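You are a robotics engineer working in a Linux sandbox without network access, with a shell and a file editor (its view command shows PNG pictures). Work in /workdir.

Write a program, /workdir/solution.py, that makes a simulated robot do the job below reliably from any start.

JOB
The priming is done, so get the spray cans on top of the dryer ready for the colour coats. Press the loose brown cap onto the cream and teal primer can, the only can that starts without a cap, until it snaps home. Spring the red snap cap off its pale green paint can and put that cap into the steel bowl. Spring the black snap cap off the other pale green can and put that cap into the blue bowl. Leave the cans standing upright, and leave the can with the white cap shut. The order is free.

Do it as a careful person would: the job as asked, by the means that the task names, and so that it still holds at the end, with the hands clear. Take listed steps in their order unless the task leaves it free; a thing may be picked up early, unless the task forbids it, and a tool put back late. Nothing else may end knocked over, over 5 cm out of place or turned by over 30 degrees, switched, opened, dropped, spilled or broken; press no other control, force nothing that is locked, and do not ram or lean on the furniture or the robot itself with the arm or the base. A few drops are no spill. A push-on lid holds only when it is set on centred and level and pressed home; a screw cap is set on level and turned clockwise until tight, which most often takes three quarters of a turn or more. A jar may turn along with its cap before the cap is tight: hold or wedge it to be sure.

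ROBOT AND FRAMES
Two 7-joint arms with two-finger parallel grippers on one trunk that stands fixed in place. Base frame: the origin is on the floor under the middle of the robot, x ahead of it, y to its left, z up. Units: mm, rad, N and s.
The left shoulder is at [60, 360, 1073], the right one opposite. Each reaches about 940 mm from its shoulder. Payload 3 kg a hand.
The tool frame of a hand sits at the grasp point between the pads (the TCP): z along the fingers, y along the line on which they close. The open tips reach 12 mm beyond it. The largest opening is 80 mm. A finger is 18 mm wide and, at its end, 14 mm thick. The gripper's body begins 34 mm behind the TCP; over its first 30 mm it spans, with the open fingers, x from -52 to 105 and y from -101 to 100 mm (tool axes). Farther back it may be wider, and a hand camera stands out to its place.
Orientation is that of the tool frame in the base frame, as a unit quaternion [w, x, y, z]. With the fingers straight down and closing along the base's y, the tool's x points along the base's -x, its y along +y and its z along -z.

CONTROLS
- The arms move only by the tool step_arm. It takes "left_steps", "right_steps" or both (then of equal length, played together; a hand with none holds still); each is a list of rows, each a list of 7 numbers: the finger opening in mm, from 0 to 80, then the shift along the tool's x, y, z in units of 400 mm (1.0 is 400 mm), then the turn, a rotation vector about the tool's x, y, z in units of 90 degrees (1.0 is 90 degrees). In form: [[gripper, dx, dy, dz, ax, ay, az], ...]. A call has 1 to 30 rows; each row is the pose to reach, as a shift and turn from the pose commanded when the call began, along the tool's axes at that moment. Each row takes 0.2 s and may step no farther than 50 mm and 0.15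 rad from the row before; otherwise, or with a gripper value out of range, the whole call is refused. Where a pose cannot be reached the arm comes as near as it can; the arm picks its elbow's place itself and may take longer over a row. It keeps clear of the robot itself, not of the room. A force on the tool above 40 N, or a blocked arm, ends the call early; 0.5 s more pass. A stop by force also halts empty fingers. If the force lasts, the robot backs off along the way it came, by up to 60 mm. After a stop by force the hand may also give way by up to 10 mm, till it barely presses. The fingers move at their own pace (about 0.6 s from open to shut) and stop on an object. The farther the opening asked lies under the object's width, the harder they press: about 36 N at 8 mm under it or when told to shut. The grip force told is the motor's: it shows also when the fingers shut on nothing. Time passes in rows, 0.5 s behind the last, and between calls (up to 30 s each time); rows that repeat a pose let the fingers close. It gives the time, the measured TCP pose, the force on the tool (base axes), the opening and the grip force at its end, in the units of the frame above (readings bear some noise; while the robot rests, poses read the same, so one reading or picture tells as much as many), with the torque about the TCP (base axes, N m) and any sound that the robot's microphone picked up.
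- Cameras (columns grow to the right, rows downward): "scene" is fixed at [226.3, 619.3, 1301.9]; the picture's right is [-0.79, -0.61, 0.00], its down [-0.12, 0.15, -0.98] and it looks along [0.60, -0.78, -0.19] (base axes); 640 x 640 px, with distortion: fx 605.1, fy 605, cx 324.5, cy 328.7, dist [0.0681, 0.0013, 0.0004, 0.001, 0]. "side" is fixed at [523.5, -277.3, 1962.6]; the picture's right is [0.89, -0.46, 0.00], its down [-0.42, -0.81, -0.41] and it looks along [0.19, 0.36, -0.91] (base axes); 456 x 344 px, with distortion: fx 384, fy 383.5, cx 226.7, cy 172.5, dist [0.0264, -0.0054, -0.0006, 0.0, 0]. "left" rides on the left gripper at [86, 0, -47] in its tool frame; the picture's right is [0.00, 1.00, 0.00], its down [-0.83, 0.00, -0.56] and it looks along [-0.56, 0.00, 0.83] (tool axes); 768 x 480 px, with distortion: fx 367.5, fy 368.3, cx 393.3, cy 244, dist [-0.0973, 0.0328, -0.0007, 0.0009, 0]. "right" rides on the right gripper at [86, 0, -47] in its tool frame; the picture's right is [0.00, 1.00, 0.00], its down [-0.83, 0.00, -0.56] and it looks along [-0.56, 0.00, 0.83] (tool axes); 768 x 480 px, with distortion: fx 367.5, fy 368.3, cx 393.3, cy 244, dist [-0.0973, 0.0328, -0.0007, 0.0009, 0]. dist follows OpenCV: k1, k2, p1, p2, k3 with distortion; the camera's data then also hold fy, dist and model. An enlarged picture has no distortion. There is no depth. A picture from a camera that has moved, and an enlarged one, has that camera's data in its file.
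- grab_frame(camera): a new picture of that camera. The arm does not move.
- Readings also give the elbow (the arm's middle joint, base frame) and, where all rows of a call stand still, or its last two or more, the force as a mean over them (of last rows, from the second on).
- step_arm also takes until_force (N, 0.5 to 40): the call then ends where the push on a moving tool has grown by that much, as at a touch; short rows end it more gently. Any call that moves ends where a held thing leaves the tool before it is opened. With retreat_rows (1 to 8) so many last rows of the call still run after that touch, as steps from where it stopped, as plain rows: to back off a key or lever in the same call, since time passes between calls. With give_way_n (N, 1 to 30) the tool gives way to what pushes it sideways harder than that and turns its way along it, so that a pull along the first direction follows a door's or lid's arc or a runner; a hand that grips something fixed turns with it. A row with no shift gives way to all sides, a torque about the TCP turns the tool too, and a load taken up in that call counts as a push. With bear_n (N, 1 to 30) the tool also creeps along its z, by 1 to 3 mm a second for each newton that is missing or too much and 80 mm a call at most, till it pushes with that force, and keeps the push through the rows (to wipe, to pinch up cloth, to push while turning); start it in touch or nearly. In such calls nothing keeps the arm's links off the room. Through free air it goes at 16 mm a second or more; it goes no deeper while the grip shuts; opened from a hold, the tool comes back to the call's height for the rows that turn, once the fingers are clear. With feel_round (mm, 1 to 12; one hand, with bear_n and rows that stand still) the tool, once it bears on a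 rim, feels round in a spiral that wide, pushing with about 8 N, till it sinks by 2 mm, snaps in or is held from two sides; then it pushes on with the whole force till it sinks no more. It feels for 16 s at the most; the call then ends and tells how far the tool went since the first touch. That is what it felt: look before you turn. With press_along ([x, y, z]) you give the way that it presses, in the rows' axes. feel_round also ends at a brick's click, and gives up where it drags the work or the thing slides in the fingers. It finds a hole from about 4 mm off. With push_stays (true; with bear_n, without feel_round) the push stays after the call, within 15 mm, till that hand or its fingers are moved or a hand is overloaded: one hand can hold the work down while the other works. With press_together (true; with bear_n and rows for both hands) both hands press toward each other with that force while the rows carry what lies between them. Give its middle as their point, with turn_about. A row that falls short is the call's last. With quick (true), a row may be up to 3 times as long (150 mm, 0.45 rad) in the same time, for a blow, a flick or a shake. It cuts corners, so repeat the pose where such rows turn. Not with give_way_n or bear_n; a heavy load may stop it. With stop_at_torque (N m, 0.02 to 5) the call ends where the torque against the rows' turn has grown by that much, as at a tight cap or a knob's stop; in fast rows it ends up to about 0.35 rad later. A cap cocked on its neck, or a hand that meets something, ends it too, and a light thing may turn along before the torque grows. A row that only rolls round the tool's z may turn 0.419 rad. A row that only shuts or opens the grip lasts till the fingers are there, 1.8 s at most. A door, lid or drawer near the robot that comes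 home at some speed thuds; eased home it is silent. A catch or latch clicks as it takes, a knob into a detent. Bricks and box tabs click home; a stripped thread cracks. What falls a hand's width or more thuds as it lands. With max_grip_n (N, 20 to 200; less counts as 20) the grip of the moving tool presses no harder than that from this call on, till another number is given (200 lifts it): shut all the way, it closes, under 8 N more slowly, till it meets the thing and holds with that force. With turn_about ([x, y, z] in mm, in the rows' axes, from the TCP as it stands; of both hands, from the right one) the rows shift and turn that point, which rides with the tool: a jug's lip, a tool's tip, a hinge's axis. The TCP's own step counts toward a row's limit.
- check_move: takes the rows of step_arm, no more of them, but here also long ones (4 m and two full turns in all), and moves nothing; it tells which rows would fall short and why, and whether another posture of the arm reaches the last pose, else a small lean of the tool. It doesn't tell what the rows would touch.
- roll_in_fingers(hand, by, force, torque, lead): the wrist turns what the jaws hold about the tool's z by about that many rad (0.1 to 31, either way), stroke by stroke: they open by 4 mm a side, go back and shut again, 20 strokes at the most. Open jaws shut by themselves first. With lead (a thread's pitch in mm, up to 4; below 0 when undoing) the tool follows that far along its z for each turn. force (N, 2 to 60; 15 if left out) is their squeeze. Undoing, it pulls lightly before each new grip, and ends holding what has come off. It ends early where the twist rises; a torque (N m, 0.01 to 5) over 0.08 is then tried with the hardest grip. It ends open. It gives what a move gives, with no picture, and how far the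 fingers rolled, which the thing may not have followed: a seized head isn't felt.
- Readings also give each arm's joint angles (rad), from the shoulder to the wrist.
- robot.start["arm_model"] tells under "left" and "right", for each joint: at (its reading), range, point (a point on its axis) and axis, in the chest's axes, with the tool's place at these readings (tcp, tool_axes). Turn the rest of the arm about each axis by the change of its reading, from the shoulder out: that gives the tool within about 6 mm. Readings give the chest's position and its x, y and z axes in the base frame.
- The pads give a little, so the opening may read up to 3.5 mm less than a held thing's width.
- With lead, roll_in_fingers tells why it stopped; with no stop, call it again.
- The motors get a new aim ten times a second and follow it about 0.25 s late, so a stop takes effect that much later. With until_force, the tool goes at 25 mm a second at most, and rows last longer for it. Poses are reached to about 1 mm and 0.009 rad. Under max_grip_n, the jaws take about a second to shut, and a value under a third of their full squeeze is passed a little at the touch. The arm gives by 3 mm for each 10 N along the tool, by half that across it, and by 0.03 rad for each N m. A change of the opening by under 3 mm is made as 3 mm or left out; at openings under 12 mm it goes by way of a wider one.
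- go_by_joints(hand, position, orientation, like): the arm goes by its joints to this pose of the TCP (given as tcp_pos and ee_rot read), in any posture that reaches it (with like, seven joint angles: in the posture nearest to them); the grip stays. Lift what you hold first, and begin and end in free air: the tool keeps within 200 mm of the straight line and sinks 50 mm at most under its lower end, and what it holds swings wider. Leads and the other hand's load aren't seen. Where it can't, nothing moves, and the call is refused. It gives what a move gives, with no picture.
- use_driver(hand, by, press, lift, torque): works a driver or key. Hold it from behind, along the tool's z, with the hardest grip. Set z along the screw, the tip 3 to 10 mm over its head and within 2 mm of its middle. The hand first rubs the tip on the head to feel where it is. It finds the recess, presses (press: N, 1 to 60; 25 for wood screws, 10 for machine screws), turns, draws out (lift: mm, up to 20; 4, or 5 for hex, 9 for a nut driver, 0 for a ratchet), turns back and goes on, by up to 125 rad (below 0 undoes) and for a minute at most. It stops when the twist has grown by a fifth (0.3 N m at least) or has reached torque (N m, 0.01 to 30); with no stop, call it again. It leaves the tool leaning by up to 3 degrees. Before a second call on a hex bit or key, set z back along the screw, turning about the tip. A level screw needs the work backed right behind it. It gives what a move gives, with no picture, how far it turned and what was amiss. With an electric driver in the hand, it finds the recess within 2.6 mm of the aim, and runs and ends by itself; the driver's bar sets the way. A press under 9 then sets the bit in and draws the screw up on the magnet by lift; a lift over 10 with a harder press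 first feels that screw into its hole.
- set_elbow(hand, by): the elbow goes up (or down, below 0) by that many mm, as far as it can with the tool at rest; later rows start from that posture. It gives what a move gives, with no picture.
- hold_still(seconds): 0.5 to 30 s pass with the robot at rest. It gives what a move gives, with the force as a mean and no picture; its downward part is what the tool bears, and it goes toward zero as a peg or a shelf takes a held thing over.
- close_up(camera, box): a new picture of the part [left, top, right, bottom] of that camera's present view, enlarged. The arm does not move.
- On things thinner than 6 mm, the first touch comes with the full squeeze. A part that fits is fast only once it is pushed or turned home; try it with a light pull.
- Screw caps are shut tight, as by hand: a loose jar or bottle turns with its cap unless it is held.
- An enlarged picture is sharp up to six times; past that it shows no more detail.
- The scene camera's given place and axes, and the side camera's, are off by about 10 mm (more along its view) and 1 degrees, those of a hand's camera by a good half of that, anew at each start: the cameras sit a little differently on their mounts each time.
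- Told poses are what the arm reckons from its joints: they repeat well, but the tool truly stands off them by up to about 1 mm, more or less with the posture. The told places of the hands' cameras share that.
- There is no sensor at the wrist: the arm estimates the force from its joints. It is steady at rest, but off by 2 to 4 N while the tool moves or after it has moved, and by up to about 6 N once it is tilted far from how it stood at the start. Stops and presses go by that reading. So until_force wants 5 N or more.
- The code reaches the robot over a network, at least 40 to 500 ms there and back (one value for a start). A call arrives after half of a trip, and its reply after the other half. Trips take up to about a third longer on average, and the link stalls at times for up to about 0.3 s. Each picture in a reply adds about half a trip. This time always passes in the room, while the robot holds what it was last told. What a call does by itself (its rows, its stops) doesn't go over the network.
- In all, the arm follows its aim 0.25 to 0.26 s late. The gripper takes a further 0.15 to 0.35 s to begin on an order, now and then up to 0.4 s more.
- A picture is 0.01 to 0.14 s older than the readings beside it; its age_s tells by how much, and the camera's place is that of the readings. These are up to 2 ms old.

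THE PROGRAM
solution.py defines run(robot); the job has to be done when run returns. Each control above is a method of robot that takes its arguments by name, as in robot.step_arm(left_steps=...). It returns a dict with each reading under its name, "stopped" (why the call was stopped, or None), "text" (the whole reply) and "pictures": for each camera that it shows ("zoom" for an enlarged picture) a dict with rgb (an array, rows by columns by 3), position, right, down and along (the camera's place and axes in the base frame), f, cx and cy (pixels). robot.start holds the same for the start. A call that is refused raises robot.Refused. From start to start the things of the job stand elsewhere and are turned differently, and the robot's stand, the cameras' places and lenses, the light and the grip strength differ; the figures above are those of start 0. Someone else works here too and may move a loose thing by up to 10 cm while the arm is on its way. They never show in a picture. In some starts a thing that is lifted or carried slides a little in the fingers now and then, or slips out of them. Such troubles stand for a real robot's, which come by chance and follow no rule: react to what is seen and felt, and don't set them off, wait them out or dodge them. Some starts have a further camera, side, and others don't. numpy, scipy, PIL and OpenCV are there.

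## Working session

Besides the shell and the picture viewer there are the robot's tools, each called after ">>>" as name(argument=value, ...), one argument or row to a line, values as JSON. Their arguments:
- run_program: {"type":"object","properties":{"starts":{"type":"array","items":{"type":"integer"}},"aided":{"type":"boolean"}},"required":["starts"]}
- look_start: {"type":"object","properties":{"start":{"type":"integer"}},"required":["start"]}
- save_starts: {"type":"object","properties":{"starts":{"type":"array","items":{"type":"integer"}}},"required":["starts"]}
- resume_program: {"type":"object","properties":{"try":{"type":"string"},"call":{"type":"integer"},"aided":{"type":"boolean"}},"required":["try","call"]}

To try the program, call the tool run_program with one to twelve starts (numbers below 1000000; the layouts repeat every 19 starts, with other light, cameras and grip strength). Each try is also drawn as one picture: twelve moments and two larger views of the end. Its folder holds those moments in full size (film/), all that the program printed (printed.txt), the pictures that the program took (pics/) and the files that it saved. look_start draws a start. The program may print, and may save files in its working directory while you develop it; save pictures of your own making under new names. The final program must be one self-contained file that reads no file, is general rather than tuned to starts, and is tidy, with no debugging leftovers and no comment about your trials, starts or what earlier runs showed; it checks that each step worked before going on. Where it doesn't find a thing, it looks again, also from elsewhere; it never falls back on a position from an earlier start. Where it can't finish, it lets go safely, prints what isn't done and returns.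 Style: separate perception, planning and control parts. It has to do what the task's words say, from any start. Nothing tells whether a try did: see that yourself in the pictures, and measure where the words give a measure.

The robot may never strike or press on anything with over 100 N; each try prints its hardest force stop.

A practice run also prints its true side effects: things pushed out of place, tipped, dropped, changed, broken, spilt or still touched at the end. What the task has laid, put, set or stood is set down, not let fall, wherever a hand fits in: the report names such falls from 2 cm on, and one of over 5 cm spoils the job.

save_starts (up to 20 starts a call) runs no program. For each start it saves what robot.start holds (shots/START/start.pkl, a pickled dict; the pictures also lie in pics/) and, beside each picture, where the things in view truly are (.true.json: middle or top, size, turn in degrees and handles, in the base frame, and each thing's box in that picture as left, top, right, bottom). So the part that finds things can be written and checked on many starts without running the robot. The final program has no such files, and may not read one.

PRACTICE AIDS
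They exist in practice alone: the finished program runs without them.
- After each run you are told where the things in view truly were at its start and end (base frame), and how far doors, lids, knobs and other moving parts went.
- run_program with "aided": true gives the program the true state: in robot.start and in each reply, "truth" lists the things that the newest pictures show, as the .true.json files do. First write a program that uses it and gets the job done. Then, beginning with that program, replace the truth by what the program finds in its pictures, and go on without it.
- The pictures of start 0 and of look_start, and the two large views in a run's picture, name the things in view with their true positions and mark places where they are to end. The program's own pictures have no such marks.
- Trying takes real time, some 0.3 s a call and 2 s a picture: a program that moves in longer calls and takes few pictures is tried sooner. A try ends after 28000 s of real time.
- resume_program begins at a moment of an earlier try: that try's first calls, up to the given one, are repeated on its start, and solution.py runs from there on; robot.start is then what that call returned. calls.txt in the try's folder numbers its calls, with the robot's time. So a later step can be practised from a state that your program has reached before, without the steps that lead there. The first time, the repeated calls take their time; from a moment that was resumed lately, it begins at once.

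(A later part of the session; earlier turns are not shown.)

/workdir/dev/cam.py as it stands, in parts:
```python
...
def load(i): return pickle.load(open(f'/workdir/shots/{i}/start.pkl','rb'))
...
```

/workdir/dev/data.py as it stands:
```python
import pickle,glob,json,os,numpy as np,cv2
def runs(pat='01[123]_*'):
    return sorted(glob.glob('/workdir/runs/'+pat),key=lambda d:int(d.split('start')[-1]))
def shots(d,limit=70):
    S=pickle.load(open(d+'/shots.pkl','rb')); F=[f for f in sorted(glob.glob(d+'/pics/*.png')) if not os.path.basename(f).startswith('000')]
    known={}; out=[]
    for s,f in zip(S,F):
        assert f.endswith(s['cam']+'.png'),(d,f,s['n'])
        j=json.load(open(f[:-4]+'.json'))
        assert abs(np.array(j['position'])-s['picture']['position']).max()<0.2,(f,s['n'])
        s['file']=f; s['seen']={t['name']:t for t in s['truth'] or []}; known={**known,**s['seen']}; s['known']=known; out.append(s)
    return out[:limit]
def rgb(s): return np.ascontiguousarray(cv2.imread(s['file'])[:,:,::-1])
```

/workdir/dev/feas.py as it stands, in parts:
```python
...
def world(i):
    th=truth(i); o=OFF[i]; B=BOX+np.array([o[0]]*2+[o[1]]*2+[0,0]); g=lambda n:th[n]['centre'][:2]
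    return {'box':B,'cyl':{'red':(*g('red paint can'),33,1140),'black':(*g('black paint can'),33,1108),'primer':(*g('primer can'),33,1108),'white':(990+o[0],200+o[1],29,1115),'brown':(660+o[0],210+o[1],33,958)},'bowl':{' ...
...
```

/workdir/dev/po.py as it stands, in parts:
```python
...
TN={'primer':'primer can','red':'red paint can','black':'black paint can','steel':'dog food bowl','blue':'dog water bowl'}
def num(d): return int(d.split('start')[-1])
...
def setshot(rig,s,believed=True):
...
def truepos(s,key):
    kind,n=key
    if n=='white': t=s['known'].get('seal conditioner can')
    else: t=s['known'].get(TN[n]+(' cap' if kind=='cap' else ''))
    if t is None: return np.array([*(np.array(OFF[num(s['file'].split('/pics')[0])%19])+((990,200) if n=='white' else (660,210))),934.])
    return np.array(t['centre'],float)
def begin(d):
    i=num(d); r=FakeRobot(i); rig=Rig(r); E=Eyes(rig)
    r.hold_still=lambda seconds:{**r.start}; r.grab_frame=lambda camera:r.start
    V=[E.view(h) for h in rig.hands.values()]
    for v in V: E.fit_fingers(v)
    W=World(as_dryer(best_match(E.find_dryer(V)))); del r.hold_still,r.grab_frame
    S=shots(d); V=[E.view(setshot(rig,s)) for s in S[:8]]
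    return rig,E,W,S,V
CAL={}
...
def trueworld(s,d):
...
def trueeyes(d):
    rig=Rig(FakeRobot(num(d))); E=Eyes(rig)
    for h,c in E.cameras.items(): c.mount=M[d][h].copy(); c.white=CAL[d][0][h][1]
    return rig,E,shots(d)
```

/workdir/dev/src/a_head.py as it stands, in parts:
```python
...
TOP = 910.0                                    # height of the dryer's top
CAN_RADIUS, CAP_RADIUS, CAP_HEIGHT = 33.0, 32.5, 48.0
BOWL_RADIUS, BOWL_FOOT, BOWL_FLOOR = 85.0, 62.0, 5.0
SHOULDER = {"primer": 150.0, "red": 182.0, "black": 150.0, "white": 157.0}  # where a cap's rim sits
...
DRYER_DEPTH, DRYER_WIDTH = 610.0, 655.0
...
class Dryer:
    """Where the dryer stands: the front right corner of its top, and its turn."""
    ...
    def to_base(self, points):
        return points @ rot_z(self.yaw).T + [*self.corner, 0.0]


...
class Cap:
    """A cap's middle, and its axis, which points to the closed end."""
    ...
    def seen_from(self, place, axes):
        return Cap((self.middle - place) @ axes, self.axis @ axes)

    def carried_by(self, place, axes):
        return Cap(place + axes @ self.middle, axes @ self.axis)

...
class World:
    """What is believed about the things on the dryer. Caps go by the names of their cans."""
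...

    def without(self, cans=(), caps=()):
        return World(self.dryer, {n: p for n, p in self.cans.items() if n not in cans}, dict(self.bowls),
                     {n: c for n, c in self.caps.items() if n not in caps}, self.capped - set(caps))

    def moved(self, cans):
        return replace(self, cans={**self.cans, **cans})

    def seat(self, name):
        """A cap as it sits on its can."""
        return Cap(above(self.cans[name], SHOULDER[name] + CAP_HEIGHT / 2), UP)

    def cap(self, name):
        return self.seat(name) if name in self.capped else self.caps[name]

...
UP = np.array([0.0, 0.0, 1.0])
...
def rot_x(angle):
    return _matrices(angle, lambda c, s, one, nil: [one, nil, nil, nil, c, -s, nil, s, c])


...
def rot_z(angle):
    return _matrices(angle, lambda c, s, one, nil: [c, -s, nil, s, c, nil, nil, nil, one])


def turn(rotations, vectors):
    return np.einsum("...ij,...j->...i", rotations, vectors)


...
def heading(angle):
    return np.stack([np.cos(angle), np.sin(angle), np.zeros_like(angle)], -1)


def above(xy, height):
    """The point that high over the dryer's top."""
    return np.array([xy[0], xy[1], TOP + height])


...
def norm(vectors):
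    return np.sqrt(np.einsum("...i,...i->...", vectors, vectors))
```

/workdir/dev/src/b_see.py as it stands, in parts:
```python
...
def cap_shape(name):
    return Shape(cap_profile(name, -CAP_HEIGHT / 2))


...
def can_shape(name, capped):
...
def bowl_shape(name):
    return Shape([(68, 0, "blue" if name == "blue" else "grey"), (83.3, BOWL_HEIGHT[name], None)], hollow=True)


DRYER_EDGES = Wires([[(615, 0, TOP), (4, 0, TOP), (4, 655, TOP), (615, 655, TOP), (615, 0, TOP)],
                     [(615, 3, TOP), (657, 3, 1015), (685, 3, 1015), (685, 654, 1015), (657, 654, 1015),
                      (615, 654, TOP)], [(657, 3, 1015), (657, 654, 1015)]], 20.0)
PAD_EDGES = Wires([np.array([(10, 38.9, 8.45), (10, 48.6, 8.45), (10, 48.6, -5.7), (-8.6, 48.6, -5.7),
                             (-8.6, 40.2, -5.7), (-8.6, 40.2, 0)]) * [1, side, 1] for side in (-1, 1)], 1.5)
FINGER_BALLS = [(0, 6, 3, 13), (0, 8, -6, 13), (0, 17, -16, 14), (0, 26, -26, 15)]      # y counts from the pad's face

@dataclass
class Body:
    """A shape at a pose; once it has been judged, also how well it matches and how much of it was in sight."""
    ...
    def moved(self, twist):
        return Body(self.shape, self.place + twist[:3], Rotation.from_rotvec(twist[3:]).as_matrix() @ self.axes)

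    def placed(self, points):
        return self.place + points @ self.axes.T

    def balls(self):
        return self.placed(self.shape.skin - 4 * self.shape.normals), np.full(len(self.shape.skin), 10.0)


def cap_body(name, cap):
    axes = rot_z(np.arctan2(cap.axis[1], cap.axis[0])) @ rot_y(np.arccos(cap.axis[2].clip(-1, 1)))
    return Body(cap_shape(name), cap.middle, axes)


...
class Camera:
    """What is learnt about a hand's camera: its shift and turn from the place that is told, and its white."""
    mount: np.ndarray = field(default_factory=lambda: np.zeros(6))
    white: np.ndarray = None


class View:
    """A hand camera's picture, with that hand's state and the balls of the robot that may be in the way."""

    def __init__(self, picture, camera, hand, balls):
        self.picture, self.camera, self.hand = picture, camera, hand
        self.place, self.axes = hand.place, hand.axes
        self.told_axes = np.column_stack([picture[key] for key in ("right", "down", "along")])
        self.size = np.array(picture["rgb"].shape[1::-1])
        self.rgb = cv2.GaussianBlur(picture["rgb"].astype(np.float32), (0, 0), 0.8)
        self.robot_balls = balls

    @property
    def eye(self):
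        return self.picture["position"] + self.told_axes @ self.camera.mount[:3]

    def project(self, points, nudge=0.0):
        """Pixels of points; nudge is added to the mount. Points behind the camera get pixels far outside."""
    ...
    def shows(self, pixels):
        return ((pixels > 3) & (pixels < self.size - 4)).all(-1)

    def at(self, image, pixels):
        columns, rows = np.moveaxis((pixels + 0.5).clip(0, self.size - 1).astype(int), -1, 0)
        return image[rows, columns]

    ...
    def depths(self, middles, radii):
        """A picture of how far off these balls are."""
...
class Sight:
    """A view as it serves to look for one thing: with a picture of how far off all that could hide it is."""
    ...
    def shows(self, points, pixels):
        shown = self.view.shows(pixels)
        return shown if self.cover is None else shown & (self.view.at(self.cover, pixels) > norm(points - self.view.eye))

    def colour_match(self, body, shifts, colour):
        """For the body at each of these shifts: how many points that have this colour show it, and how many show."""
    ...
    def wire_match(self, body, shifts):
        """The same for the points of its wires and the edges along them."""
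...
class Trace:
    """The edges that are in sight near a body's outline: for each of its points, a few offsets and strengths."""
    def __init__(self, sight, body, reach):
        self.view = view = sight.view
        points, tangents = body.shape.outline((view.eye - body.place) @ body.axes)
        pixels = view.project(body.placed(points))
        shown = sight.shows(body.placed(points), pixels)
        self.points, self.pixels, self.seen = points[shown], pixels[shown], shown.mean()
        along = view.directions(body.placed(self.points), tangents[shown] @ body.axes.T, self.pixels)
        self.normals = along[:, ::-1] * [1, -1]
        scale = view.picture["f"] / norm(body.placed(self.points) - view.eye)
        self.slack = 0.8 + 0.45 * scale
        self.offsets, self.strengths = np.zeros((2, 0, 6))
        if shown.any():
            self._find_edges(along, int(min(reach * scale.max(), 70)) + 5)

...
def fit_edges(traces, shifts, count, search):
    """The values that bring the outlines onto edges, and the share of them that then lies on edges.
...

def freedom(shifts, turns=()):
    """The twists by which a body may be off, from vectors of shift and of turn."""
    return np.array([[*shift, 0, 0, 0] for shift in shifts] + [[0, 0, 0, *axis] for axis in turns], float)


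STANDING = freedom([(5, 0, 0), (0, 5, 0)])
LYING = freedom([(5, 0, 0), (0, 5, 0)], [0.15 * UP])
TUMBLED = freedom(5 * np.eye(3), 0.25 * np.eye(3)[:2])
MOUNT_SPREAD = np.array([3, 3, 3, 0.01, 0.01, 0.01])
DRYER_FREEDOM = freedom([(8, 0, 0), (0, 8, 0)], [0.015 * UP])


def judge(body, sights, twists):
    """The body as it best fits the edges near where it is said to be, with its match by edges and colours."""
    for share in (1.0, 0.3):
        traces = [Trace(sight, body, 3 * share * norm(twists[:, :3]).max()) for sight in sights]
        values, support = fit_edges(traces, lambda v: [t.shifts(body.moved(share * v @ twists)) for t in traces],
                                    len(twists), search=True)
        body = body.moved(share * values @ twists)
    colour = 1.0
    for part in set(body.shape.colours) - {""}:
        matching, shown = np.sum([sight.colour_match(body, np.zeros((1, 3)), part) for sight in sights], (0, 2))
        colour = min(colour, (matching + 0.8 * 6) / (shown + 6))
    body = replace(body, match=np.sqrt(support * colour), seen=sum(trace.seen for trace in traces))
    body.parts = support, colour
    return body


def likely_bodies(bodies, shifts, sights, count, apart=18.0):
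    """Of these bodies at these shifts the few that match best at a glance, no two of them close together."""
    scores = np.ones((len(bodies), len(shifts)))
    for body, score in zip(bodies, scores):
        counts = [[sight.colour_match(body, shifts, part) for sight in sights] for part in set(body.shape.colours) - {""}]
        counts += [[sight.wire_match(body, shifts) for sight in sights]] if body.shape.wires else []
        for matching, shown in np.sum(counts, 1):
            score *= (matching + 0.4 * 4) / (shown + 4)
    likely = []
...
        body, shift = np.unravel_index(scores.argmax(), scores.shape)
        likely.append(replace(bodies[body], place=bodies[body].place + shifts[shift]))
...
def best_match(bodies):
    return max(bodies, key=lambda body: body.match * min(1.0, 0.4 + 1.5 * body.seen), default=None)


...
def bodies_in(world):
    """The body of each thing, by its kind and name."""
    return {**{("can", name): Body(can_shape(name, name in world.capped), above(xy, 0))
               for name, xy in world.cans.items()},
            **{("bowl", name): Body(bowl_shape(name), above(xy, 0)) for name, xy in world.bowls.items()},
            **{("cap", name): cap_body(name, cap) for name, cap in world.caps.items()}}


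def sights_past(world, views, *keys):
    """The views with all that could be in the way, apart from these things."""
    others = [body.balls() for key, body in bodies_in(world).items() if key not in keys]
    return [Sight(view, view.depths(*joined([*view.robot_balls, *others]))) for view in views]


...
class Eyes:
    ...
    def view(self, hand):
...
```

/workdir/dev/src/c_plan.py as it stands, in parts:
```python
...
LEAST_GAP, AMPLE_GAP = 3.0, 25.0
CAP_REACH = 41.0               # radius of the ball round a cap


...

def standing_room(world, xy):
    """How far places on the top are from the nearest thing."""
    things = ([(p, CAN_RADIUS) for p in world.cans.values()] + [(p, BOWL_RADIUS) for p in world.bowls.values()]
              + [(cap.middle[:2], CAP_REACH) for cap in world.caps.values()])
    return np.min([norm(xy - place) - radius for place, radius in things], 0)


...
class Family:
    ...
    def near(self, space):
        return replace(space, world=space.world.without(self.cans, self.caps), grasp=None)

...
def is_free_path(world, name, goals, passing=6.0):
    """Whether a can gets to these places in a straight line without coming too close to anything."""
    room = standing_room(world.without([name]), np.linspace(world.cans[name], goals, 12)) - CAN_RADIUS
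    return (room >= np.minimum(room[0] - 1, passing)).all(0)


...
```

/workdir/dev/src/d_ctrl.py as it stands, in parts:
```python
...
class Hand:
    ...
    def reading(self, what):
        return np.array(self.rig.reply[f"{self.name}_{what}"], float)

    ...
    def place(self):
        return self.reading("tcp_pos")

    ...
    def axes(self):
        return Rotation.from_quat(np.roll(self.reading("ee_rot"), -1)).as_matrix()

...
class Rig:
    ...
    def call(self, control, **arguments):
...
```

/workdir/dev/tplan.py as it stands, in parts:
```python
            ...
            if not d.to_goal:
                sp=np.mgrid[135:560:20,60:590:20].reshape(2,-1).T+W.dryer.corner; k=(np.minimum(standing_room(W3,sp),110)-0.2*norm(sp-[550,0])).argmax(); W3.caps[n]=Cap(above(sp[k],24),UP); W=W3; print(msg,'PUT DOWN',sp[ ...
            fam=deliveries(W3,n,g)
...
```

```bash
cd /workdir && cat > /tmp/t7.py <<'E'
exec(open('/workdir/dev/po.py').read())
D=[]
for d in runs():
    rig,E,S=trueeyes(d); out=[]
    for h in ('left','right'):
        r=[]
        for s in [s for s in S[:8] if s['cam']==h]:
            v=E.view(setshot(rig,s)); pads=Body(PAD_EDGES,v.place,v.axes); b=judge(pads,[Sight(v)],freedom(2*np.eye(3)))
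            r.append([*((b.place-pads.place)@v.axes),b.parts[0]*10])
        out+=[np.median(r,0),round(float(np.std(r,0)[:3].max()),1),s['reply'][h+'_gripper_width']]; D.append(np.median(r,0))
    print(num(d),*out,S[0]['picture']['f'],S[1]['picture']['f'])
print(np.mean(D,0),np.std(D,0))
E
python /tmp/t7.py
```

```text
0 [-0.4 -0.1  0.8  9.3] 0.0 80.1 [-0.1 -0.1 -0.7  9.4] 0.0 80.1 367.5 367.5
1 [-0.5  0.9  0.5  9.5] 0.0 79.9 [-0.4  0.2  0.8  9.4] 0.0 79.9 367.5 367.5
2 [-0.2 -1.7  0.1  9.3] 0.0 80.1 [-0.1  0.5  0.2  8.6] 0.0 80.1 367.5 367.5
3 [-0.2  0.5  0.6  9.4] 0.0 80.0 [-1.4  1.  -0.9  9.3] 0.0 80.0 367.5 367.5
4 [-0.2 -1.6  0.6  9.3] 0.0 80.0 [ 0.6 -1.3 -0.1  9.4] 0.0 80.0 367.5 367.5
5 [ 0.1 -1.1  0.4  9.2] 0.0 79.9 [-1.3  0.2 -0.6  9.4] 0.0 79.9 367.5 367.5
6 [0.5 0.7 0.7 9. ] 0.0 80.0 [-0.1  0.1  0.1  9.3] 0.0 80.0 367.5 367.5
7 [-0.2 -0.3  0.2  9.5] 0.0 80.0 [-0.5 -0.8  0.4  9.2] 0.0 80.0 367.5 367.5
8 [0.9 1.1 1.6 9.2] 0.0 80.0 [ 0.2 -0.7  0.5  9.4] 0.0 80.0 367.5 367.5
9 [-0.5  0.3  0.8  9.3] 0.0 79.9 [-0.2 -0.8  0.5  9.4] 0.0 79.9 367.5 367.5
10 [-0.7 -0.8  0.4  9.2] 0.0 80.1 [-0.2 -0.2  1.7  8.9] 0.0 80.1 367.5 367.5
11 [-0.   0.6  0.3  9.2] 0.0 80.0 [-0.2 -1.   0.6  9.4] 0.0 80.0 367.5 367.5
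12 [ 1.4 -0.3  2.4  9.3] 0.0 80.0 [-0.4 -0.5 -0.2  9.4] 0.0 80.0 367.5 367.5
13 [0.2 1.3 0.7 9.4] 0.0 80.0 [-0.9 -0.7  0.2  9.4] 0.0 80.0 367.5 367.5
14 [-0.7  0.   1.1  9.4] 0.0 80.0 [-1.  -0.8 -0.3  8.5] 0.0 80.0 367.5 367.5
15 [ 0.5 -0.8  0.7  9.2] 0.0 80.0 [ 0.6 -0.1  1.1  9.4] 0.0 80.0 367.5 367.5
16 [ 0.1 -0.4  0.5  9.3] 0.0 80.0 [-0.2  0.2  0.6  9.3] 0.0 80.0 367.5 367.5
17 [1.7 0.3 1.6 9.2] 0.0 79.9 [0.2 0.4 0.6 9.3] 0.0 79.9 367.5 367.5
18 [-0.6  0.1 -0.1  9.3] 0.0 79.9 [-0.9 -0.5  0.3  9.4] 0.0 79.9 367.5 367.5
[-0.1 -0.2  0.5  9.3] [0.6 0.7 0.6 0.2]
```

```bash
cd /workdir && python - <<'E'
p='dev/src/b_see.py'; s=open(p).read()
s=s.replace('''[(10, 38.9, 8.45), (10, 48.6, 8.45), (10, 48.6, -5.7), (-8.6, 48.6, -5.7),
                             (-8.6, 40.2, -5.7), (-8.6, 40.2, 0)]''','''[(10, 38.9, 8.9), (10, 48.6, 8.9), (10, 48.6, -5.2), (-8.7, 48.6, -5.2),
                             (-8.7, 40.2, -5.2), (-8.7, 40.2, 0.5)]''')
open(p,'w').write(s)
E
cat > /tmp/t8.py <<'E'
exec(open('/workdir/dev/po.py').read())
rng=np.random.default_rng(0); rows=[]
for d in runs()[int(sys.argv[1])::2]:
    rig,E,S=trueeyes(d)
    for h,c in E.cameras.items(): c.mount=CAL[d][0][h][0].copy()
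    for si,s in enumerate(S):
        if si<8: continue
        v=E.view(setshot(rig,s)); W=trueworld(s,d)
        for key,b in bodies_in(W).items():
            nm=(TN.get(key[1],'')+(' cap' if key[0]=='cap' else ''))
            fresh=key[1]=='white' or nm in s['seen']
            sg=sights_past(W,[v],key)
            if Trace(sg[0],b,1).seen<0.08: continue
            a=judge(b.moved([*rng.normal(0,2.5,2),0,0,0,0]),sg,STANDING)
            f=judge(b.moved([*(rng.uniform(22,100)*heading(rng.uniform(0,7))),0,0,0]),sg,STANDING)
            rows.append(dict(run=num(d),si=si,key=key,fresh=fresh,dist=norm(b.place+(0 if key[0]!='can' else 130)*UP-v.eye),err=norm(a.place-b.place),seen=a.seen,parts=a.parts,ferr=norm(f.place-b.place),fseen=f.seen,fparts=f.parts,capped=key[1] in W.capped))
pickle.dump(rows,open(f'/tmp/j{sys.argv[1]}.pkl','wb'))
E
cat > /tmp/t9.py <<'E'
import pickle,numpy as np
np.set_printoptions(precision=2,suppress=True,linewidth=200)
R=sum([pickle.load(open(f'/tmp/j{i}.pkl','rb')) for i in (0,1)],[])
for key in sorted({(r['key'],r['capped'] and r['key'][0]=='can') for r in R}):
    for lo,hi in ((0.15,0.4),(0.4,1.1)):
        K=[r for r in R if (r['key'],r['capped'] and r['key'][0]=='can')==key and r['fresh']]
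        T=[r for r in K if lo<r['seen']<=hi]; F=[r for r in K if lo<r['fseen']<=hi and r['ferr']>15]
        if len(T)<3 or len(F)<3: continue
        q=lambda L,f,p:np.percentile([f(r) for r in L],p)
        print(key[0][0],key[0][1],int(key[1]),lo,len(T),'err',q(T,lambda r:r['err'],[50,95,100]),'sup',q(T,lambda r:r['parts'][0],[0,5,50]),'col',q(T,lambda r:r['parts'][1],[0,5,50]),'m',q(T,lambda r:np.prod(r['parts'])**.5,[0,5]),'| F m',q(F,lambda r:np.prod(r['fparts'])**.5,[50,95,100]),'sup',q(F,lambda r:r['fparts'][0],[95,100]))
E
export OMP_NUM_THREADS=1; time (python /tmp/t8.py 0 & python /tmp/t8.py 1; wait); python /tmp/t9.py
```

```text
bowl blue 0 0.15 76 err [2.53 6.14 9.03] sup [0.36 0.56 0.79] col [0.46 0.6  0.77] m [0.47 0.59] | F m [0.38 0.52 0.64] sup [0.37 0.47]
bowl blue 0 0.4 486 err [ 1.37  4.62 12.34] sup [0.52 0.65 0.79] col [0.48 0.67 0.88] m [0.56 0.69] | F m [0.33 0.48 0.57] sup [0.34 0.44]
bowl steel 0 0.15 55 err [ 2.13  6.94 13.46] sup [0.54 0.58 0.76] col [0.56 0.64 0.93] m [0.59 0.69] | F m [0.41 0.53 0.6 ] sup [0.37 0.45]
bowl steel 0 0.4 487 err [1.03 4.82 9.94] sup [0.54 0.63 0.73] col [0.46 0.67 0.85] m [0.63 0.69] | F m [0.37 0.5  0.59] sup [0.31 0.46]
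can black 0 0.15 22 err [1.27 3.09 3.33] sup [0.35 0.49 0.68] col [0.53 0.54 0.81] m [0.51 0.53] | F m [0.3  0.55 0.57] sup [0.41 0.41]
can black 0 0.4 183 err [0.86 1.95 3.11] sup [0.45 0.52 0.61] col [0.48 0.71 0.82] m [0.53 0.63] | F m [0.21 0.39 0.61] sup [0.34 0.42]
can black 1 0.15 62 err [1.49 3.84 5.36] sup [0.53 0.57 0.73] col [0.33 0.51 0.69] m [0.52 0.57] | F m [0.32 0.49 0.6 ] sup [0.49 0.65]
can black 1 0.4 285 err [0.99 2.83 5.32] sup [0.54 0.61 0.71] col [0.37 0.52 0.81] m [0.46 0.62] | F m [0.23 0.38 0.51] sup [0.39 0.55]
can primer 0 0.15 43 err [1.61 3.54 5.27] sup [0.44 0.48 0.66] col [0.61 0.64 0.8 ] m [0.56 0.61] | F m [0.35 0.5  0.57] sup [0.42 0.58]
can primer 0 0.4 462 err [0.99 2.76 6.86] sup [0.38 0.48 0.61] col [0.35 0.63 0.77] m [0.41 0.58] | F m [0.25 0.41 0.58] sup [0.36 0.48]
can primer 1 0.4 3 err [2.09 2.42 2.46] sup [0.61 0.61 0.63] col [0.78 0.78 0.79] m [0.7 0.7] | F m [0.26 0.34 0.35] sup [0.21 0.22]
can red 0 0.15 28 err [1.75 6.56 9.35] sup [0.37 0.39 0.62] col [0.54 0.67 0.8 ] m [0.5  0.53] | F m [0.33 0.5  0.59] sup [0.5 0.6]
can red 0 0.4 290 err [1.22 2.89 5.1 ] sup [0.43 0.5  0.58] col [0.59 0.66 0.82] m [0.53 0.61] | F m [0.22 0.43 0.6 ] sup [0.38 0.55]
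can red 1 0.15 30 err [1.5  3.41 5.92] sup [0.6  0.6  0.77] col [0.53 0.55 0.8 ] m [0.6  0.65] | F m [0.28 0.5  0.55] sup [0.48 0.5 ]
can red 1 0.4 166 err [1.01 2.93 4.84] sup [0.55 0.6  0.69] col [0.46 0.68 0.8 ] m [0.57 0.66] | F m [0.26 0.41 0.52] sup [0.42 0.48]
can white 1 0.15 49 err [2.42 5.73 6.88] sup [0.29 0.52 0.74] col [0.58 0.65 0.8 ] m [0.48 0.62] | F m [0.39 0.6  0.76] sup [0.53 0.73]
can white 1 0.4 415 err [ 1.84  4.47 12.03] sup [0.56 0.6  0.7 ] col [0.44 0.7  0.85] m [0.61 0.68] | F m [0.27 0.56 0.68] sup [0.51 0.56]
cap black 0 0.15 35 err [1.29 4.06 6.05] sup [0.31 0.49 0.82] col [0.53 0.62 0.86] m [0.53 0.56] | F m [0.29 0.58 0.68] sup [0.5  0.92]
cap black 0 0.4 147 err [1.27 3.06 8.91] sup [0.27 0.38 0.79] col [0.67 0.78 0.89] m [0.5  0.59] | F m [0.31 0.53 0.6 ] sup [0.41 0.58]
cap primer 0 0.15 22 err [1.3  3.39 4.58] sup [0.45 0.75 0.88] col [0.64 0.74 0.86] m [0.58 0.7 ] | F m [0.3  0.45 0.46] sup [0.38 0.44]
cap primer 0 0.4 184 err [0.92 2.71 5.67] sup [0.65 0.79 0.87] col [0.48 0.81 0.94] m [0.59 0.82] | F m [0.22 0.39 0.56] sup [0.31 0.41]
cap red 0 0.15 45 err [1.78 4.5  6.29] sup [0.63 0.66 0.84] col [0.6  0.71 0.87] m [0.62 0.74] | F m [0.27 0.5  0.56] sup [0.39 0.58]
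cap red 0 0.4 217 err [1.17 4.29 9.13] sup [0.47 0.67 0.85] col [0.64 0.76 0.91] m [0.62 0.77] | F m [0.22 0.44 0.55] sup [0.36 0.51]b_see:249: RuntimeWarning: Mean of empty slice.
numpy/_core/_methods.py:144: RuntimeWarning: invalid value encountered in scalar divide
  ret = ret.dtype.type(ret / rcount)
b_see:249: RuntimeWarning: Mean of empty slice.
numpy/_core/_methods.py:144: RuntimeWarning: invalid value encountered in scalar divide
  ret = ret.dtype.type(ret / rcount)

real	1m47.987s
user	3m28.333s
sys	0m1.940s
```

```bash
cd /workdir && cat > /tmp/t9b.py <<'E'
import pickle,numpy as np
np.set_printoptions(precision=3,suppress=True,linewidth=200)
R=sum([pickle.load(open(f'/tmp/j{i}.pkl','rb')) for i in (0,1)],[])
T=np.array([r['parts'] for r in R if r['fresh'] and r['seen']>0.25]); F=np.array([r['fparts'] for r in R if r['fresh'] and r['fseen']>0.25 and r['ferr']>15])
for a in (0.5,0.6,0.67,0.75,0.85):
    t=T[:,0]**a*T[:,1]**(1-a); f=F[:,0]**a*F[:,1]**(1-a)
    print(a,np.percentile(t,[0,.3,1,5,10]),np.percentile(f,[80,90,95,99,99.7,100]),min(((t<x).mean()+(f>x).mean(),round(x,2)) for x in np.arange(.3,.8,.01)))
for r in sorted([r for r in R if r['fresh'] and r['seen']>0.25],key=lambda r:r['parts'][0]**.67*r['parts'][1]**.33)[:8]: print(r['run'],r['si'],r['key'],round(r['dist']),round(r['err'],1),round(r['seen'],2),np.array(r['parts']))
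E
python /tmp/t9b.py
```

```text
0.5 [0.408 0.527 0.559 0.624 0.657] [0.393 0.448 0.494 0.566 0.607 0.681] (np.float64(0.02223741298364902), np.float64(0.56))
0.6 [0.42  0.504 0.541 0.608 0.643] [0.358 0.412 0.454 0.533 0.588 0.652] (np.float64(0.017031163995467054), np.float64(0.52))
0.67 [0.409 0.487 0.526 0.597 0.631] [0.34  0.39  0.431 0.517 0.572 0.634] (np.float64(0.017906265177270522), np.float64(0.52))
0.75 [0.371 0.456 0.504 0.582 0.616] [0.325 0.372 0.413 0.498 0.555 0.615] (np.float64(0.017512627489072365), np.float64(0.49))
0.85 [0.328 0.426 0.48  0.563 0.597] [0.309 0.358 0.401 0.474 0.543 0.594] (np.float64(0.01745993200582807), np.float64(0.47))
7 40 ('cap', 'black') 810 0.9 0.41 [0.273 0.925]
10 9 ('can', 'primer') 824 1.3 0.64 [0.474 0.351]
14 31 ('cap', 'black') 808 3.8 0.3 [0.31  0.908]
4 19 ('can', 'red') 626 1.4 0.3 [0.371 0.666]
2 34 ('can', 'primer') 802 0.1 0.68 [0.488 0.394]
18 9 ('bowl', 'blue') 855 6.4 0.3 [0.361 0.729]
7 28 ('can', 'black') 218 1.5 0.25 [0.347 0.8  ]
0 43 ('can', 'primer') 872 2.1 0.87 [0.444 0.494]
```

```bash
cd /workdir && python - <<'E'
p='dev/src/b_see.py'; s=open(p).read()
# Body
s=s.replace('''    def placed(self, points):
        return self.place + points @ self.axes.T

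    def balls(self):''','''    def placed(self, points):
        return self.place + points @ self.axes.T

    @property
    def trust(self):
        return self.match * min(1.0, 0.4 + 1.5 * self.seen)

    def balls(self):''')
s=s.replace('''    """A hand camera's picture, with that hand's state and the balls of the robot that may be in the way."""

    def __init__(self, picture, camera, hand, balls):
        self.picture, self.camera, self.hand = picture, camera, hand
''','''    """A hand camera's picture, with that hand's state and the balls of the robot that may be in the way."""

    def __init__(self, picture, camera, hand, balls):
        self.picture, self.camera, self.hand, self.robot_balls = picture, camera, hand, balls
''').replace("        self.robot_balls = balls\n","")
s=s.replace("points[shown], pixels[shown], shown.mean()","points[shown], pixels[shown], shown.sum() / max(len(shown), 1)")
a=s.index('def freedom(')
s=s[:a]+'''def freedom(shifts, turns=()):
    """The twists by which a body may be off, from vectors of shift and of turn."""
    return np.array([[*shift, 0, 0, 0] for shift in shifts] + [[0, 0, 0, *axis] for axis in turns], float)


STANDING = freedom([(5, 0, 0), (0, 5, 0)])
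LYING = freedom([(5, 0, 0), (0, 5, 0)], [0.2 * UP])
TUMBLED = freedom(5 * np.eye(3), 0.25 * np.eye(3)[:2])
DRYER_FREEDOM = freedom([(8, 0, 0), (0, 8, 0)], [0.015 * UP])
MOUNT_SPREAD = np.array([3, 3, 3, 0.01, 0.01, 0.01])
GOOD_MATCH, FAIR_MATCH, POOR_MATCH = 0.6, 0.5, 0.42
IN_SIGHT = 0.2                 # share of a thing's outline
FARTHEST_MOVE = 130.0          # a thing that is not in its place is first looked for this far around it
THINGS = [("can", "red"), ("can", "black"), ("bowl", "blue"), ("can", "primer"), ("can", "white"), ("bowl", "steel"),
          ("cap", "primer"), ("cap", "red"), ("cap", "black")]


def judge(body, sights, twists):
    """The body as it best fits the edges near where it is said to be, with its match by edges and colours."""
    for share in (1.0, 0.3):
        traces = [Trace(sight, body, 3 * share * norm(twists[:, :3]).max()) for sight in sights]
        values, support = fit_edges(traces, lambda v: [t.shifts(body.moved(share * v @ twists)) for t in traces],
                                    len(twists), search=True)
        body = body.moved(share * values @ twists)
    colour = 1.0
    for part in set(body.shape.colours) - {""}:
        matching, shown = np.sum([sight.colour_match(body, np.zeros((1, 3)), part) for sight in sights], (0, 2))
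        colour = min(colour, (matching + 0.8 * 6) / (shown + 6))
    return replace(body, match=np.cbrt(support ** 2 * colour), seen=sum(trace.seen for trace in traces))


def likely_bodies(bodies, shifts, sights, count, apart=18.0):
    """Of these bodies at these shifts the few that match best at a glance, no two of them close together."""
    scores = np.ones((len(bodies), len(shifts)))
    for body, score in zip(bodies, scores):
        parts = set(body.shape.colours) - {""}
        counts = [[sight.colour_match(body, shifts, part) for sight in sights] for part in parts]
        counts += [[sight.wire_match(body, shifts) for sight in sights]] if body.shape.wires else []
        for matching, shown in np.sum(counts, 1):
            score *= (matching + 1) / (shown + 4)
    likely = []
    while len(likely) < count and scores.max(initial=0) > 0:
        body, shift = np.unravel_index(scores.argmax(), scores.shape)
        likely.append(replace(bodies[body], place=bodies[body].place + shifts[shift]))
        scores[:, norm(shifts - shifts[shift]) < apart] = 0
    return likely


def most_trusted(bodies):
    return max(filter(None, bodies), key=lambda body: body.trust, default=None)


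def joined(balls):
    return tuple(np.concatenate(part) for part in zip(*balls))


def bodies_in(world):
    """The body of each thing, by its kind and name. A cap that is on its can is part of the can."""
    return {**{("can", name): Body(can_shape(name, name in world.capped), above(xy, 0))
               for name, xy in world.cans.items()},
            **{("bowl", name): Body(bowl_shape(name), above(xy, 0)) for name, xy in world.bowls.items()},
            **{("cap", name): cap_body(name, cap) for name, cap in world.caps.items()}}


def note(world, thing, body):
    kind, name = thing
    if kind == "cap":
        world.caps[name] = Cap(body.place, body.axes[:, 2])
    elif kind == "bowl":
        world.bowls[name] = body.place[:2]
    else:
        world.cans[name] = body.place[:2]
        if body.shape is can_shape(name, False):
            world.capped.discard(name)
        else:
            world.capped.add(name)
            world.caps.pop(name, None)


def sights_of(thing, world, views):
    """The views, each with all that could hide the thing."""
    others = {other: body.balls() for other, body in bodies_in(world).items()}
    return [Sight(view, view.depths(*joined(balls for other, balls in {**others, **view.robot_balls}.items()
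                                            if other != thing))) for view in views]


def usual_freedom(body):
    upright = abs(body.axes[2, 2])
    return STANDING if upright > 0.9999 else LYING if upright < 0.01 else TUMBLED


def search(thing, shapes, world, sights, near=None):
    """The best match for a thing in any of these shapes: anywhere on the top, or not far from a place."""
    kind, name = thing
    shifts = world.dryer.to_base(grid((15, 15), (DRYER_DEPTH, DRYER_WIDTH), 10))
    shifts = shifts if near is None else shifts[norm(shifts[:, :2] - near[:2]) < FARTHEST_MOVE]
    others = world.without(**{kind + "s": [name]})
    if kind != "cap":
        shifts = shifts[others.room(shifts[:, :2]) > (BOWL_FOOT if kind == "bowl" else 20)]
        likely = likely_bodies([Body(shape, TOP * UP) for shape in shapes], shifts, sights, 4)
        return most_trusted(judge(body, sights, STANDING) for body in likely)
    shifts[:, 2] += [BOWL_FLOOR * any(norm(xy - bowl) < BOWL_FOOT for bowl in world.bowls.values()) for xy in shifts[:, :2]]
    standing = cap_body(name, Cap((TOP + CAP_HEIGHT / 2) * UP, UP))
    lying = [cap_body(name, Cap((TOP + CAP_RADIUS) * UP, heading(yaw))) for yaw in np.arange(6) * np.pi / 6]
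    likely = likely_bodies([standing], shifts, sights, 2) + likely_bodies(lying, shifts, sights, 2)
    likely += [replace(body, axes=body.axes @ rot_x(np.pi)) for body in likely]
    best = most_trusted(judge(body, sights, usual_freedom(body)) for body in likely)
    if best and best.trust >= GOOD_MATCH + 0.1:
        return best
    askew = [*filter(None, [best]), *[cap_body(name, world.seat(name)) for can in world.cans if can == name]]
    askew = most_trusted(judge(body, sights, TUMBLED) for body in askew)
    return askew if askew and (best is None or askew.trust > best.trust + 0.1) else best


def grid(low, high, step):
    """Points on a level grid."""
    return np.mgrid[low[0]:high[0]:step, low[1]:high[1]:step, 0:1].reshape(3, -1).T.astype(float)


def dryer_body(dryer):
    return Body(DRYER_EDGES, np.append(dryer.corner, 0), rot_z(dryer.yaw))


def as_dryer(body):
    return Dryer(body.place[:2], np.arctan2(body.axes[1, 0], body.axes[0, 0]))


class Eyes:
    """Takes pictures with the hands' cameras and keeps the world up to date by them."""

    def __init__(self, rig):
        self.rig = rig
        self.cameras = {name: Camera() for name in rig.hands}

    def view(self, hand):
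        self.rig.call("hold_still", seconds=0.5)
        picture = self.rig.call("grab_frame", camera=hand.name)["pictures"][hand.name]
        fingers, half = np.array(FINGER_BALLS, float), hand.reading("gripper_width") / 2
        balls = {side: (hand.place + ((fingers[:, :3] + [0, half, 0]) * [1, side, 1]) @ hand.axes.T, fingers[:, 3])
                 for side in (-1, 1)}
        balls["other arm"] = self.rig.other(hand).balls()
        if hand.grasp:
            balls["cap", hand.cap_name] = cap_body(hand.cap_name, hand.grasp.carried_by(hand.place, hand.axes)).balls()
        return View(picture, self.cameras[hand.name], hand, balls)

    # ---- at the start ----

    def fit_fingers(self, view):
        """Finds the camera's shift on its mount from where it sees the open fingers."""
        pads, sights = Body(PAD_EDGES, view.place, view.axes), [Sight(view)]
        shifts = np.mgrid[-16:17:1.5, -16:17:1.5, -24:25:2].reshape(3, -1).T @ view.told_axes.T
        likely = likely_bodies([pads], shifts, sights, 3, apart=4.0)
        found = most_trusted(judge(body, sights, freedom(1.5 * np.eye(3))) for body in likely)
        if found.match >= GOOD_MATCH + 0.1:
            view.camera.mount[:3] += (pads.place - found.place) @ view.told_axes
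            view.camera.placed = True

    def find_dryer(self, views):
        """Where the dryer stands, or None."""
        for view in views:
            if not view.camera.placed:
                self.fit_fingers(view)
        sights = [Sight(view, view.depths(*joined(view.robot_balls.values()))) for view in views]
        bodies = [dryer_body(Dryer(np.zeros(2), yaw)) for yaw in np.linspace(-0.12, 0.12, 9)]
        likely = likely_bodies(bodies, grid((250, -600), (650, -150), 7), sights, 6)
        found = most_trusted(judge(body, sights, DRYER_FREEDOM) for body in likely)
        return as_dryer(found) if found.match >= POOR_MATCH else None

    def calibrate(self, world, views):
        """Learns the cameras' whites and mounts, and where the things are, from views of the whole top."""
        top = world.dryer.to_base(grid((20, 20), (DRYER_DEPTH, DRYER_WIDTH), 12) + TOP * UP)
        for camera in self.cameras.values():
            samples = [(view, view.project(top)) for view in views if view.camera is camera]
            camera.white = np.percentile(np.vstack([view.at(view.rgb, pixels[view.shows(pixels)])
                                                    for view, pixels in samples]), 70, axis=0)
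        for view in views:
            if not view.camera.placed:
                self.fit_fingers(view)
        for kind, name in THINGS[:4]:
            shape = can_shape(name, name in world.capped) if kind == "can" else bowl_shape(name)
            note(world, (kind, name), search((kind, name), [shape], world, sights_of((kind, name), world, views)))
        for _ in range(2):
            self.adjust(world, views)
            self.adjust(world, views)
            self.take_stock(world, views)
        world.dryer = as_dryer(judge(dryer_body(world.dryer), sights_of(None, world, views), DRYER_FREEDOM))

    def adjust(self, world, views):
        """Fits the cameras' mounts and the things' places to the edges in all views at once."""
        bodies = bodies_in(world)
        traced = [(Trace(sight, body, 10), thing) for thing, body in bodies.items()
                  for sight in sights_of(thing, world, views)]
        pads = [Body(PAD_EDGES, view.place, view.axes) for view in views]
        pad_traces = [Trace(Sight(view), body, 3) for view, body in zip(views, pads)]

        def unpack(values):
            nudges = dict(zip(self.cameras, values[:12].reshape(2, 6) * MOUNT_SPREAD))
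            return nudges, {thing: body.moved(shift @ STANDING)
                            for (thing, body), shift in zip(bodies.items(), values[12:].reshape(-1, 2))}

        def shifts(values):
            nudges, moved = unpack(values)
            pairs = [(trace, moved[thing]) for trace, thing in traced] + list(zip(pad_traces, pads))
            return [trace.shifts(body, nudges[trace.view.hand.name]) for trace, body in pairs]

        traces = [trace for trace, _ in traced] + pad_traces
        nudges, moved = unpack(fit_edges(traces, shifts, 12 + 2 * len(bodies), search=False)[0])
        for name, nudge in nudges.items():
            self.cameras[name].mount += nudge
        for thing, body in moved.items():
            note(world, thing, body)

    # ---- later on ----

    def take_stock(self, world, views):
        """Finds every thing, and which cans have their caps on. Tells which things it could not make out."""
        missing = []
        for thing in THINGS:
            kind, name = thing
            if kind == "cap" and name in world.capped:
                continue
            believed = bodies_in(world).get(thing)
            shapes = [can_shape(name, True), can_shape(name, name == "white")] if kind == "can" else (
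                [bowl_shape(name) if kind == "bowl" else cap_shape(name)])
            sights = sights_of(thing, world, views)
            found = believed and most_trusted(judge(replace(believed, shape=shape), sights, usual_freedom(believed))
                                              for shape in shapes)
            if not found or found.trust < GOOD_MATCH:
                found = most_trusted([found, search(thing, shapes, world, sights)])
            if found and found.trust >= FAIR_MATCH:
                note(world, thing, found)
            else:
                missing.append(thing)
        return missing

    def follow(self, world, views):
        """Corrects the places of the things in sight and of caps in the hands. Tells which things have gone."""
        gone = []
        for view in views:
            if view.hand.grasp:
                self.fit_grasp(view)
        for thing, believed in bodies_in(world).items():
            sights = sights_of(thing, world, views)
            found = judge(believed, sights, usual_freedom(believed))
            if found.seen < IN_SIGHT:
                continue
            other = None if found.match >= GOOD_MATCH else search(thing, [found.shape], world, sights, believed.place)
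            if other and other.trust >= max(FAIR_MATCH, found.match + 0.1):
                note(world, thing, other)
            elif found.match >= FAIR_MATCH:
                nearness = sum((250 / norm(view.eye - above(found.place, 100))) ** 2 for view in views) / len(views)
                share = 1.0 if norm(found.place - believed.place) > 10 else 1 - 0.4 / (0.4 + nearness * found.seen)
                note(world, thing, replace(found, place=believed.place + share * (found.place - believed.place)))
            elif found.match < POOR_MATCH:
                gone.append(thing)
        return gone

    def fit_grasp(self, view):
        """Finds how the cap lies between the fingers, along which it may have slid and between which it may have turned."""
        hand, (x, y, z) = view.hand, view.axes.T
        sights = [Sight(view, view.depths(*joined([view.robot_balls[-1], view.robot_balls[1]])))]
        believed = cap_body(hand.cap_name, hand.grasp.carried_by(view.place, view.axes))
        for size in (1.0, 2.5):
            found = judge(believed, sights, size * freedom([3 * x, 3 * z, 0.3 * y], [0.06 * y]))
            if found.match >= GOOD_MATCH:
                hand.grasp = Cap(found.place, found.axes[:, 2]).seen_from(view.place, view.axes)
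                break
        self.last = found
'''
s=s.replace('''    white: np.ndarray = None
''','''    white: np.ndarray = None
    placed: bool = False       # whether the shift has been found
''')
open(p,'w').write(s)

p='dev/src/a_head.py'; s=open(p).read()
a=s.index('    def without'); b=s.index('    def moved(self, cans)')
s=s[:a]+'''    def without(self, cans=(), bowls=(), caps=()):
        kept = [{name: thing for name, thing in things.items() if name not in names}
                for things, names in ((self.cans, cans), (self.bowls, bowls), (self.caps, caps))]
        return World(self.dryer, *kept, self.capped - set(caps))

    def room(self, xy):
        """How far places on the top are from the nearest thing."""
        things = ([(p, CAN_RADIUS) for p in self.cans.values()] + [(p, BOWL_RADIUS) for p in self.bowls.values()]
                  + [(cap.middle[:2], CAP_REACH) for cap in self.caps.values()])
        return np.min([norm(xy - place) - radius for place, radius in things or [(0.0, 0.0)]], 0)

'''+s[b:]
s=s.replace('BOWL_RADIUS, BOWL_FOOT','CAP_REACH = 41.0                               # radius of the ball round a cap\nBOWL_RADIUS, BOWL_FOOT',1).replace("85.0, 62.0, 5.0","85.0, 62.0, 4.0")
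open(p,'w').write(s)
p='dev/src/c_plan.py'; s=open(p).read()
a=s.index('def standing_room'); b=s.index('@dataclass\nclass Space')
s=s[:a]+s[b:]
s=s.replace('CAP_REACH = 41.0               # radius of the ball round a cap\n','')
s=s.replace('standing_room(world.without([name]), ','world.without([name]).room(').replace('standing_room(world, ','world.room(').replace('without(self.cans, self.caps)','without(self.cans, caps=self.caps)')
open(p,'w').write(s)
for p in ('dev/tplan.py',):
    s=open(p).read().replace('standing_room(W3,sp)','W3.room(sp)'); open(p,'w').write(s)
p='dev/po.py'; s=open(p).read()
s=s.replace('''    for v in V: E.fit_fingers(v)
    W=World(as_dryer(best_match(E.find_dryer(V))))''','''    W=World(E.find_dryer(V))''')
open(p,'w').write(s)
E
grep -n "standing_room\|without(" dev/src/*.py | grep -v "cans=\|caps=" | head -20
cat > /tmp/t2.py <<'E'
exec(open('/workdir/dev/po.py').read())
out={}
for d in runs()[int(sys.argv[1])::2]:
    rig,E,W,S,V=begin(d); t0=time.time()
    E.calibrate(W,V); out[d]=({h:(c.mount,c.white) for h,c in E.cameras.items()},W.dryer.corner,W.dryer.yaw,W.cans,W.bowls,W.caps['primer'].middle)
    print(num(d),*[(E.cameras[h].mount-M[d][h])*[1,1,1,1e3,1e3,1e3] for h in ('left','right')],np.array([norm(b.place[:2]-truepos(S[7],k)[:2]) for k,b in bodies_in(W).items()]),W.caps['primer'].axis[2],sorted(W.capped)==['black','red','white'],round(time.time()-t0),flush=True)
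pickle.dump(out,open(f'/tmp/cal{sys.argv[1]}.pkl','wb'))
E
export OMP_NUM_THREADS=1; python /tmp/t2.py 0 > /tmp/o0 2>&1 & python /tmp/t2.py 1 > /tmp/o1 2>&1; wait; cat /tmp/o0 /tmp/o1
```

```text
dev/src/b_see.py:408:    others = world.without(**{kind + "s": [name]})
dev/src/c_plan.py:419:    room = world.without([name]).room(np.linspace(world.cans[name], goals, 12)) - CAN_RADIUS
dev/src/c_plan.py:427:    room = world.without([name]).room(spots) - CAN_RADIUS
dev/src/c_plan.py:607:        then = then.without(family.cans)
dev/src/c_plan.py:612:            for reach in distinct(self.reaches(Space(arm, then.without(cans)), family), 8, 0.25):
0 [ 0.2 -0.1 -0.3 -0.5 -0.5  0.5] [ 0.2 -0.9  0.8 -1.4 -0.6  0.5] [0.4 0.5 0.3 1.3 0.5 0.7 0.4] 1.0 True 17
2 [ 1.8 -0.4  0.3 -1.  -1.8 -1.7] [-0.6 -0.3  0.2 -0.6  0.5 -1.1] [0.8 0.4 0.2 1.2 0.3 1.1 0.1] 1.0 True 17
4 [ 1.9 -0.1 -0.1 -0.5 -2.6 -0.4] [ 1.6  0.1  0.7 -0.1 -2.1 -0.3] [0.4 0.4 0.1 1.  0.5 0.7 0.3] 1.0 True 17
6 [-1.   0.6  0.1 -0.6  2.2 -0.6] [ 0.  -0.4  0.1 -1.  -0.5  0.3] [0.7 0.8 0.5 2.3 1.7 1.5 0.6] 1.0 True 22
8 [-1.2  1.6 -0.5  1.5  2.1  0.7] [ 0.9  0.1  0.1 -0.6 -1.4  0.4] [0.2 0.5 0.8 2.1 1.4 0.5 1. ] 1.0 True 17
10 [ 1.  -0.8 -0.3 -1.9 -1.6  0.8] [ 0.3  0.5 -1.   0.2 -1.7  0.2] [0.6 0.4 0.3 1.7 1.9 1.3 0.5] 1.0 True 17
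12 [ 0.1  2.6 -0.9  3.7 -0.4 -1.4] [ 0.7 -0.8  0.3 -1.3 -1.   0.9] [0.3 0.3 0.4 1.  0.3 0.8 0.4] 1.0 True 15
14 [ 0.  -0.3 -0.7 -1.6  0.  -0. ] [ 1.2 -1.5  0.2 -2.5 -3.1  1.1] [0.8 0.8 0.9 2.1 1.3 1.8 1. ] 1.0 True 17
16 [ 0.5  0.  -0.  -0.3 -0.5  0.4] [-0.1 -0.1 -0.1 -0.4 -0.4  0.5] [0.5 0.4 0.3 1.7 0.8 0.7 0.4] 1.0 True 17
18 [-0.3 -0.9  0.  -1.   0.4 -1.8] [ 0.5 -0.8 -0.3 -0.2  0.1 -1.1] [0.3 0.4 0.9 0.8 0.8 0.3 1.1] 1.0 True 17
1 [-1.2 -0.6 -0.3 -1.1  1.5 -1.2] [-0.3 -0.  -0.4 -0.   0.1 -0.6] [0.4 0.4 0.3 0.6 0.8 0.8 0.3] 1.0 True 23
3 [-0.7 -0.1 -0.1 -0.3  1.9  0.2] [-1.1 -2.2  0.5 -3.6  1.4  1. ] [0.4 0.5 0.4 2.1 0.8 0.8 0.6] 1.0 True 17
5 [ 1.2  0.1  0.2  0.1 -0.6 -1.2] [-0.5 -2.   0.2 -3.   1.1 -1.9] [0.4 0.6 0.8 1.5 0.3 1.2 0.6] 1.0 True 17
7 [ 0.2 -0.3  0.1 -0.1 -0.  -0.2] [ 0.9 -0.5 -0.2 -0.7 -0.8 -0.6] [0.5 0.2 0.8 0.7 0.5 0.2 0.5] 1.0 True 17
9 [-0.5 -0.3 -0.6 -0.1  1.6 -0.1] [ 0.8 -0.1  0.1 -0.8 -0.6 -0.9] [0.7 0.5 0.6 1.8 1.  0.4 0.7] 1.0 True 22
11 [-0.5 -0.2  0.2 -1.4  0.   1.3] [ 1.6 -0.1 -0.1 -0.2 -4.3  0.6] [1.  1.2 1.  2.4 1.6 1.5 1.2] 1.0 True 17
13 [-1.6  0.5  0.1  1.1  2.8  0.1] [ 0.7 -1.2 -0.4 -1.9 -0.1 -0.8] [0.6 0.3 0.6 0.9 0.6 0.5 0.9] 1.0 True 14
15 [ 0.9  0.6  0.   0.8 -0.6 -0.8] [ 0.   1.  -0.1  1.   0.  -0.5] [0.5 0.3 0.2 1.2 0.7 0.7 0.4] 1.0 True 17
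17 [-0.4  2.3 -0.2  2.7  0.4 -0.9] [-0.4  0.2 -0.1  0.2  0.  -0.1] [0.4 0.5 0.2 1.3 1.  0.7 0.1] 1.0 True 17
```

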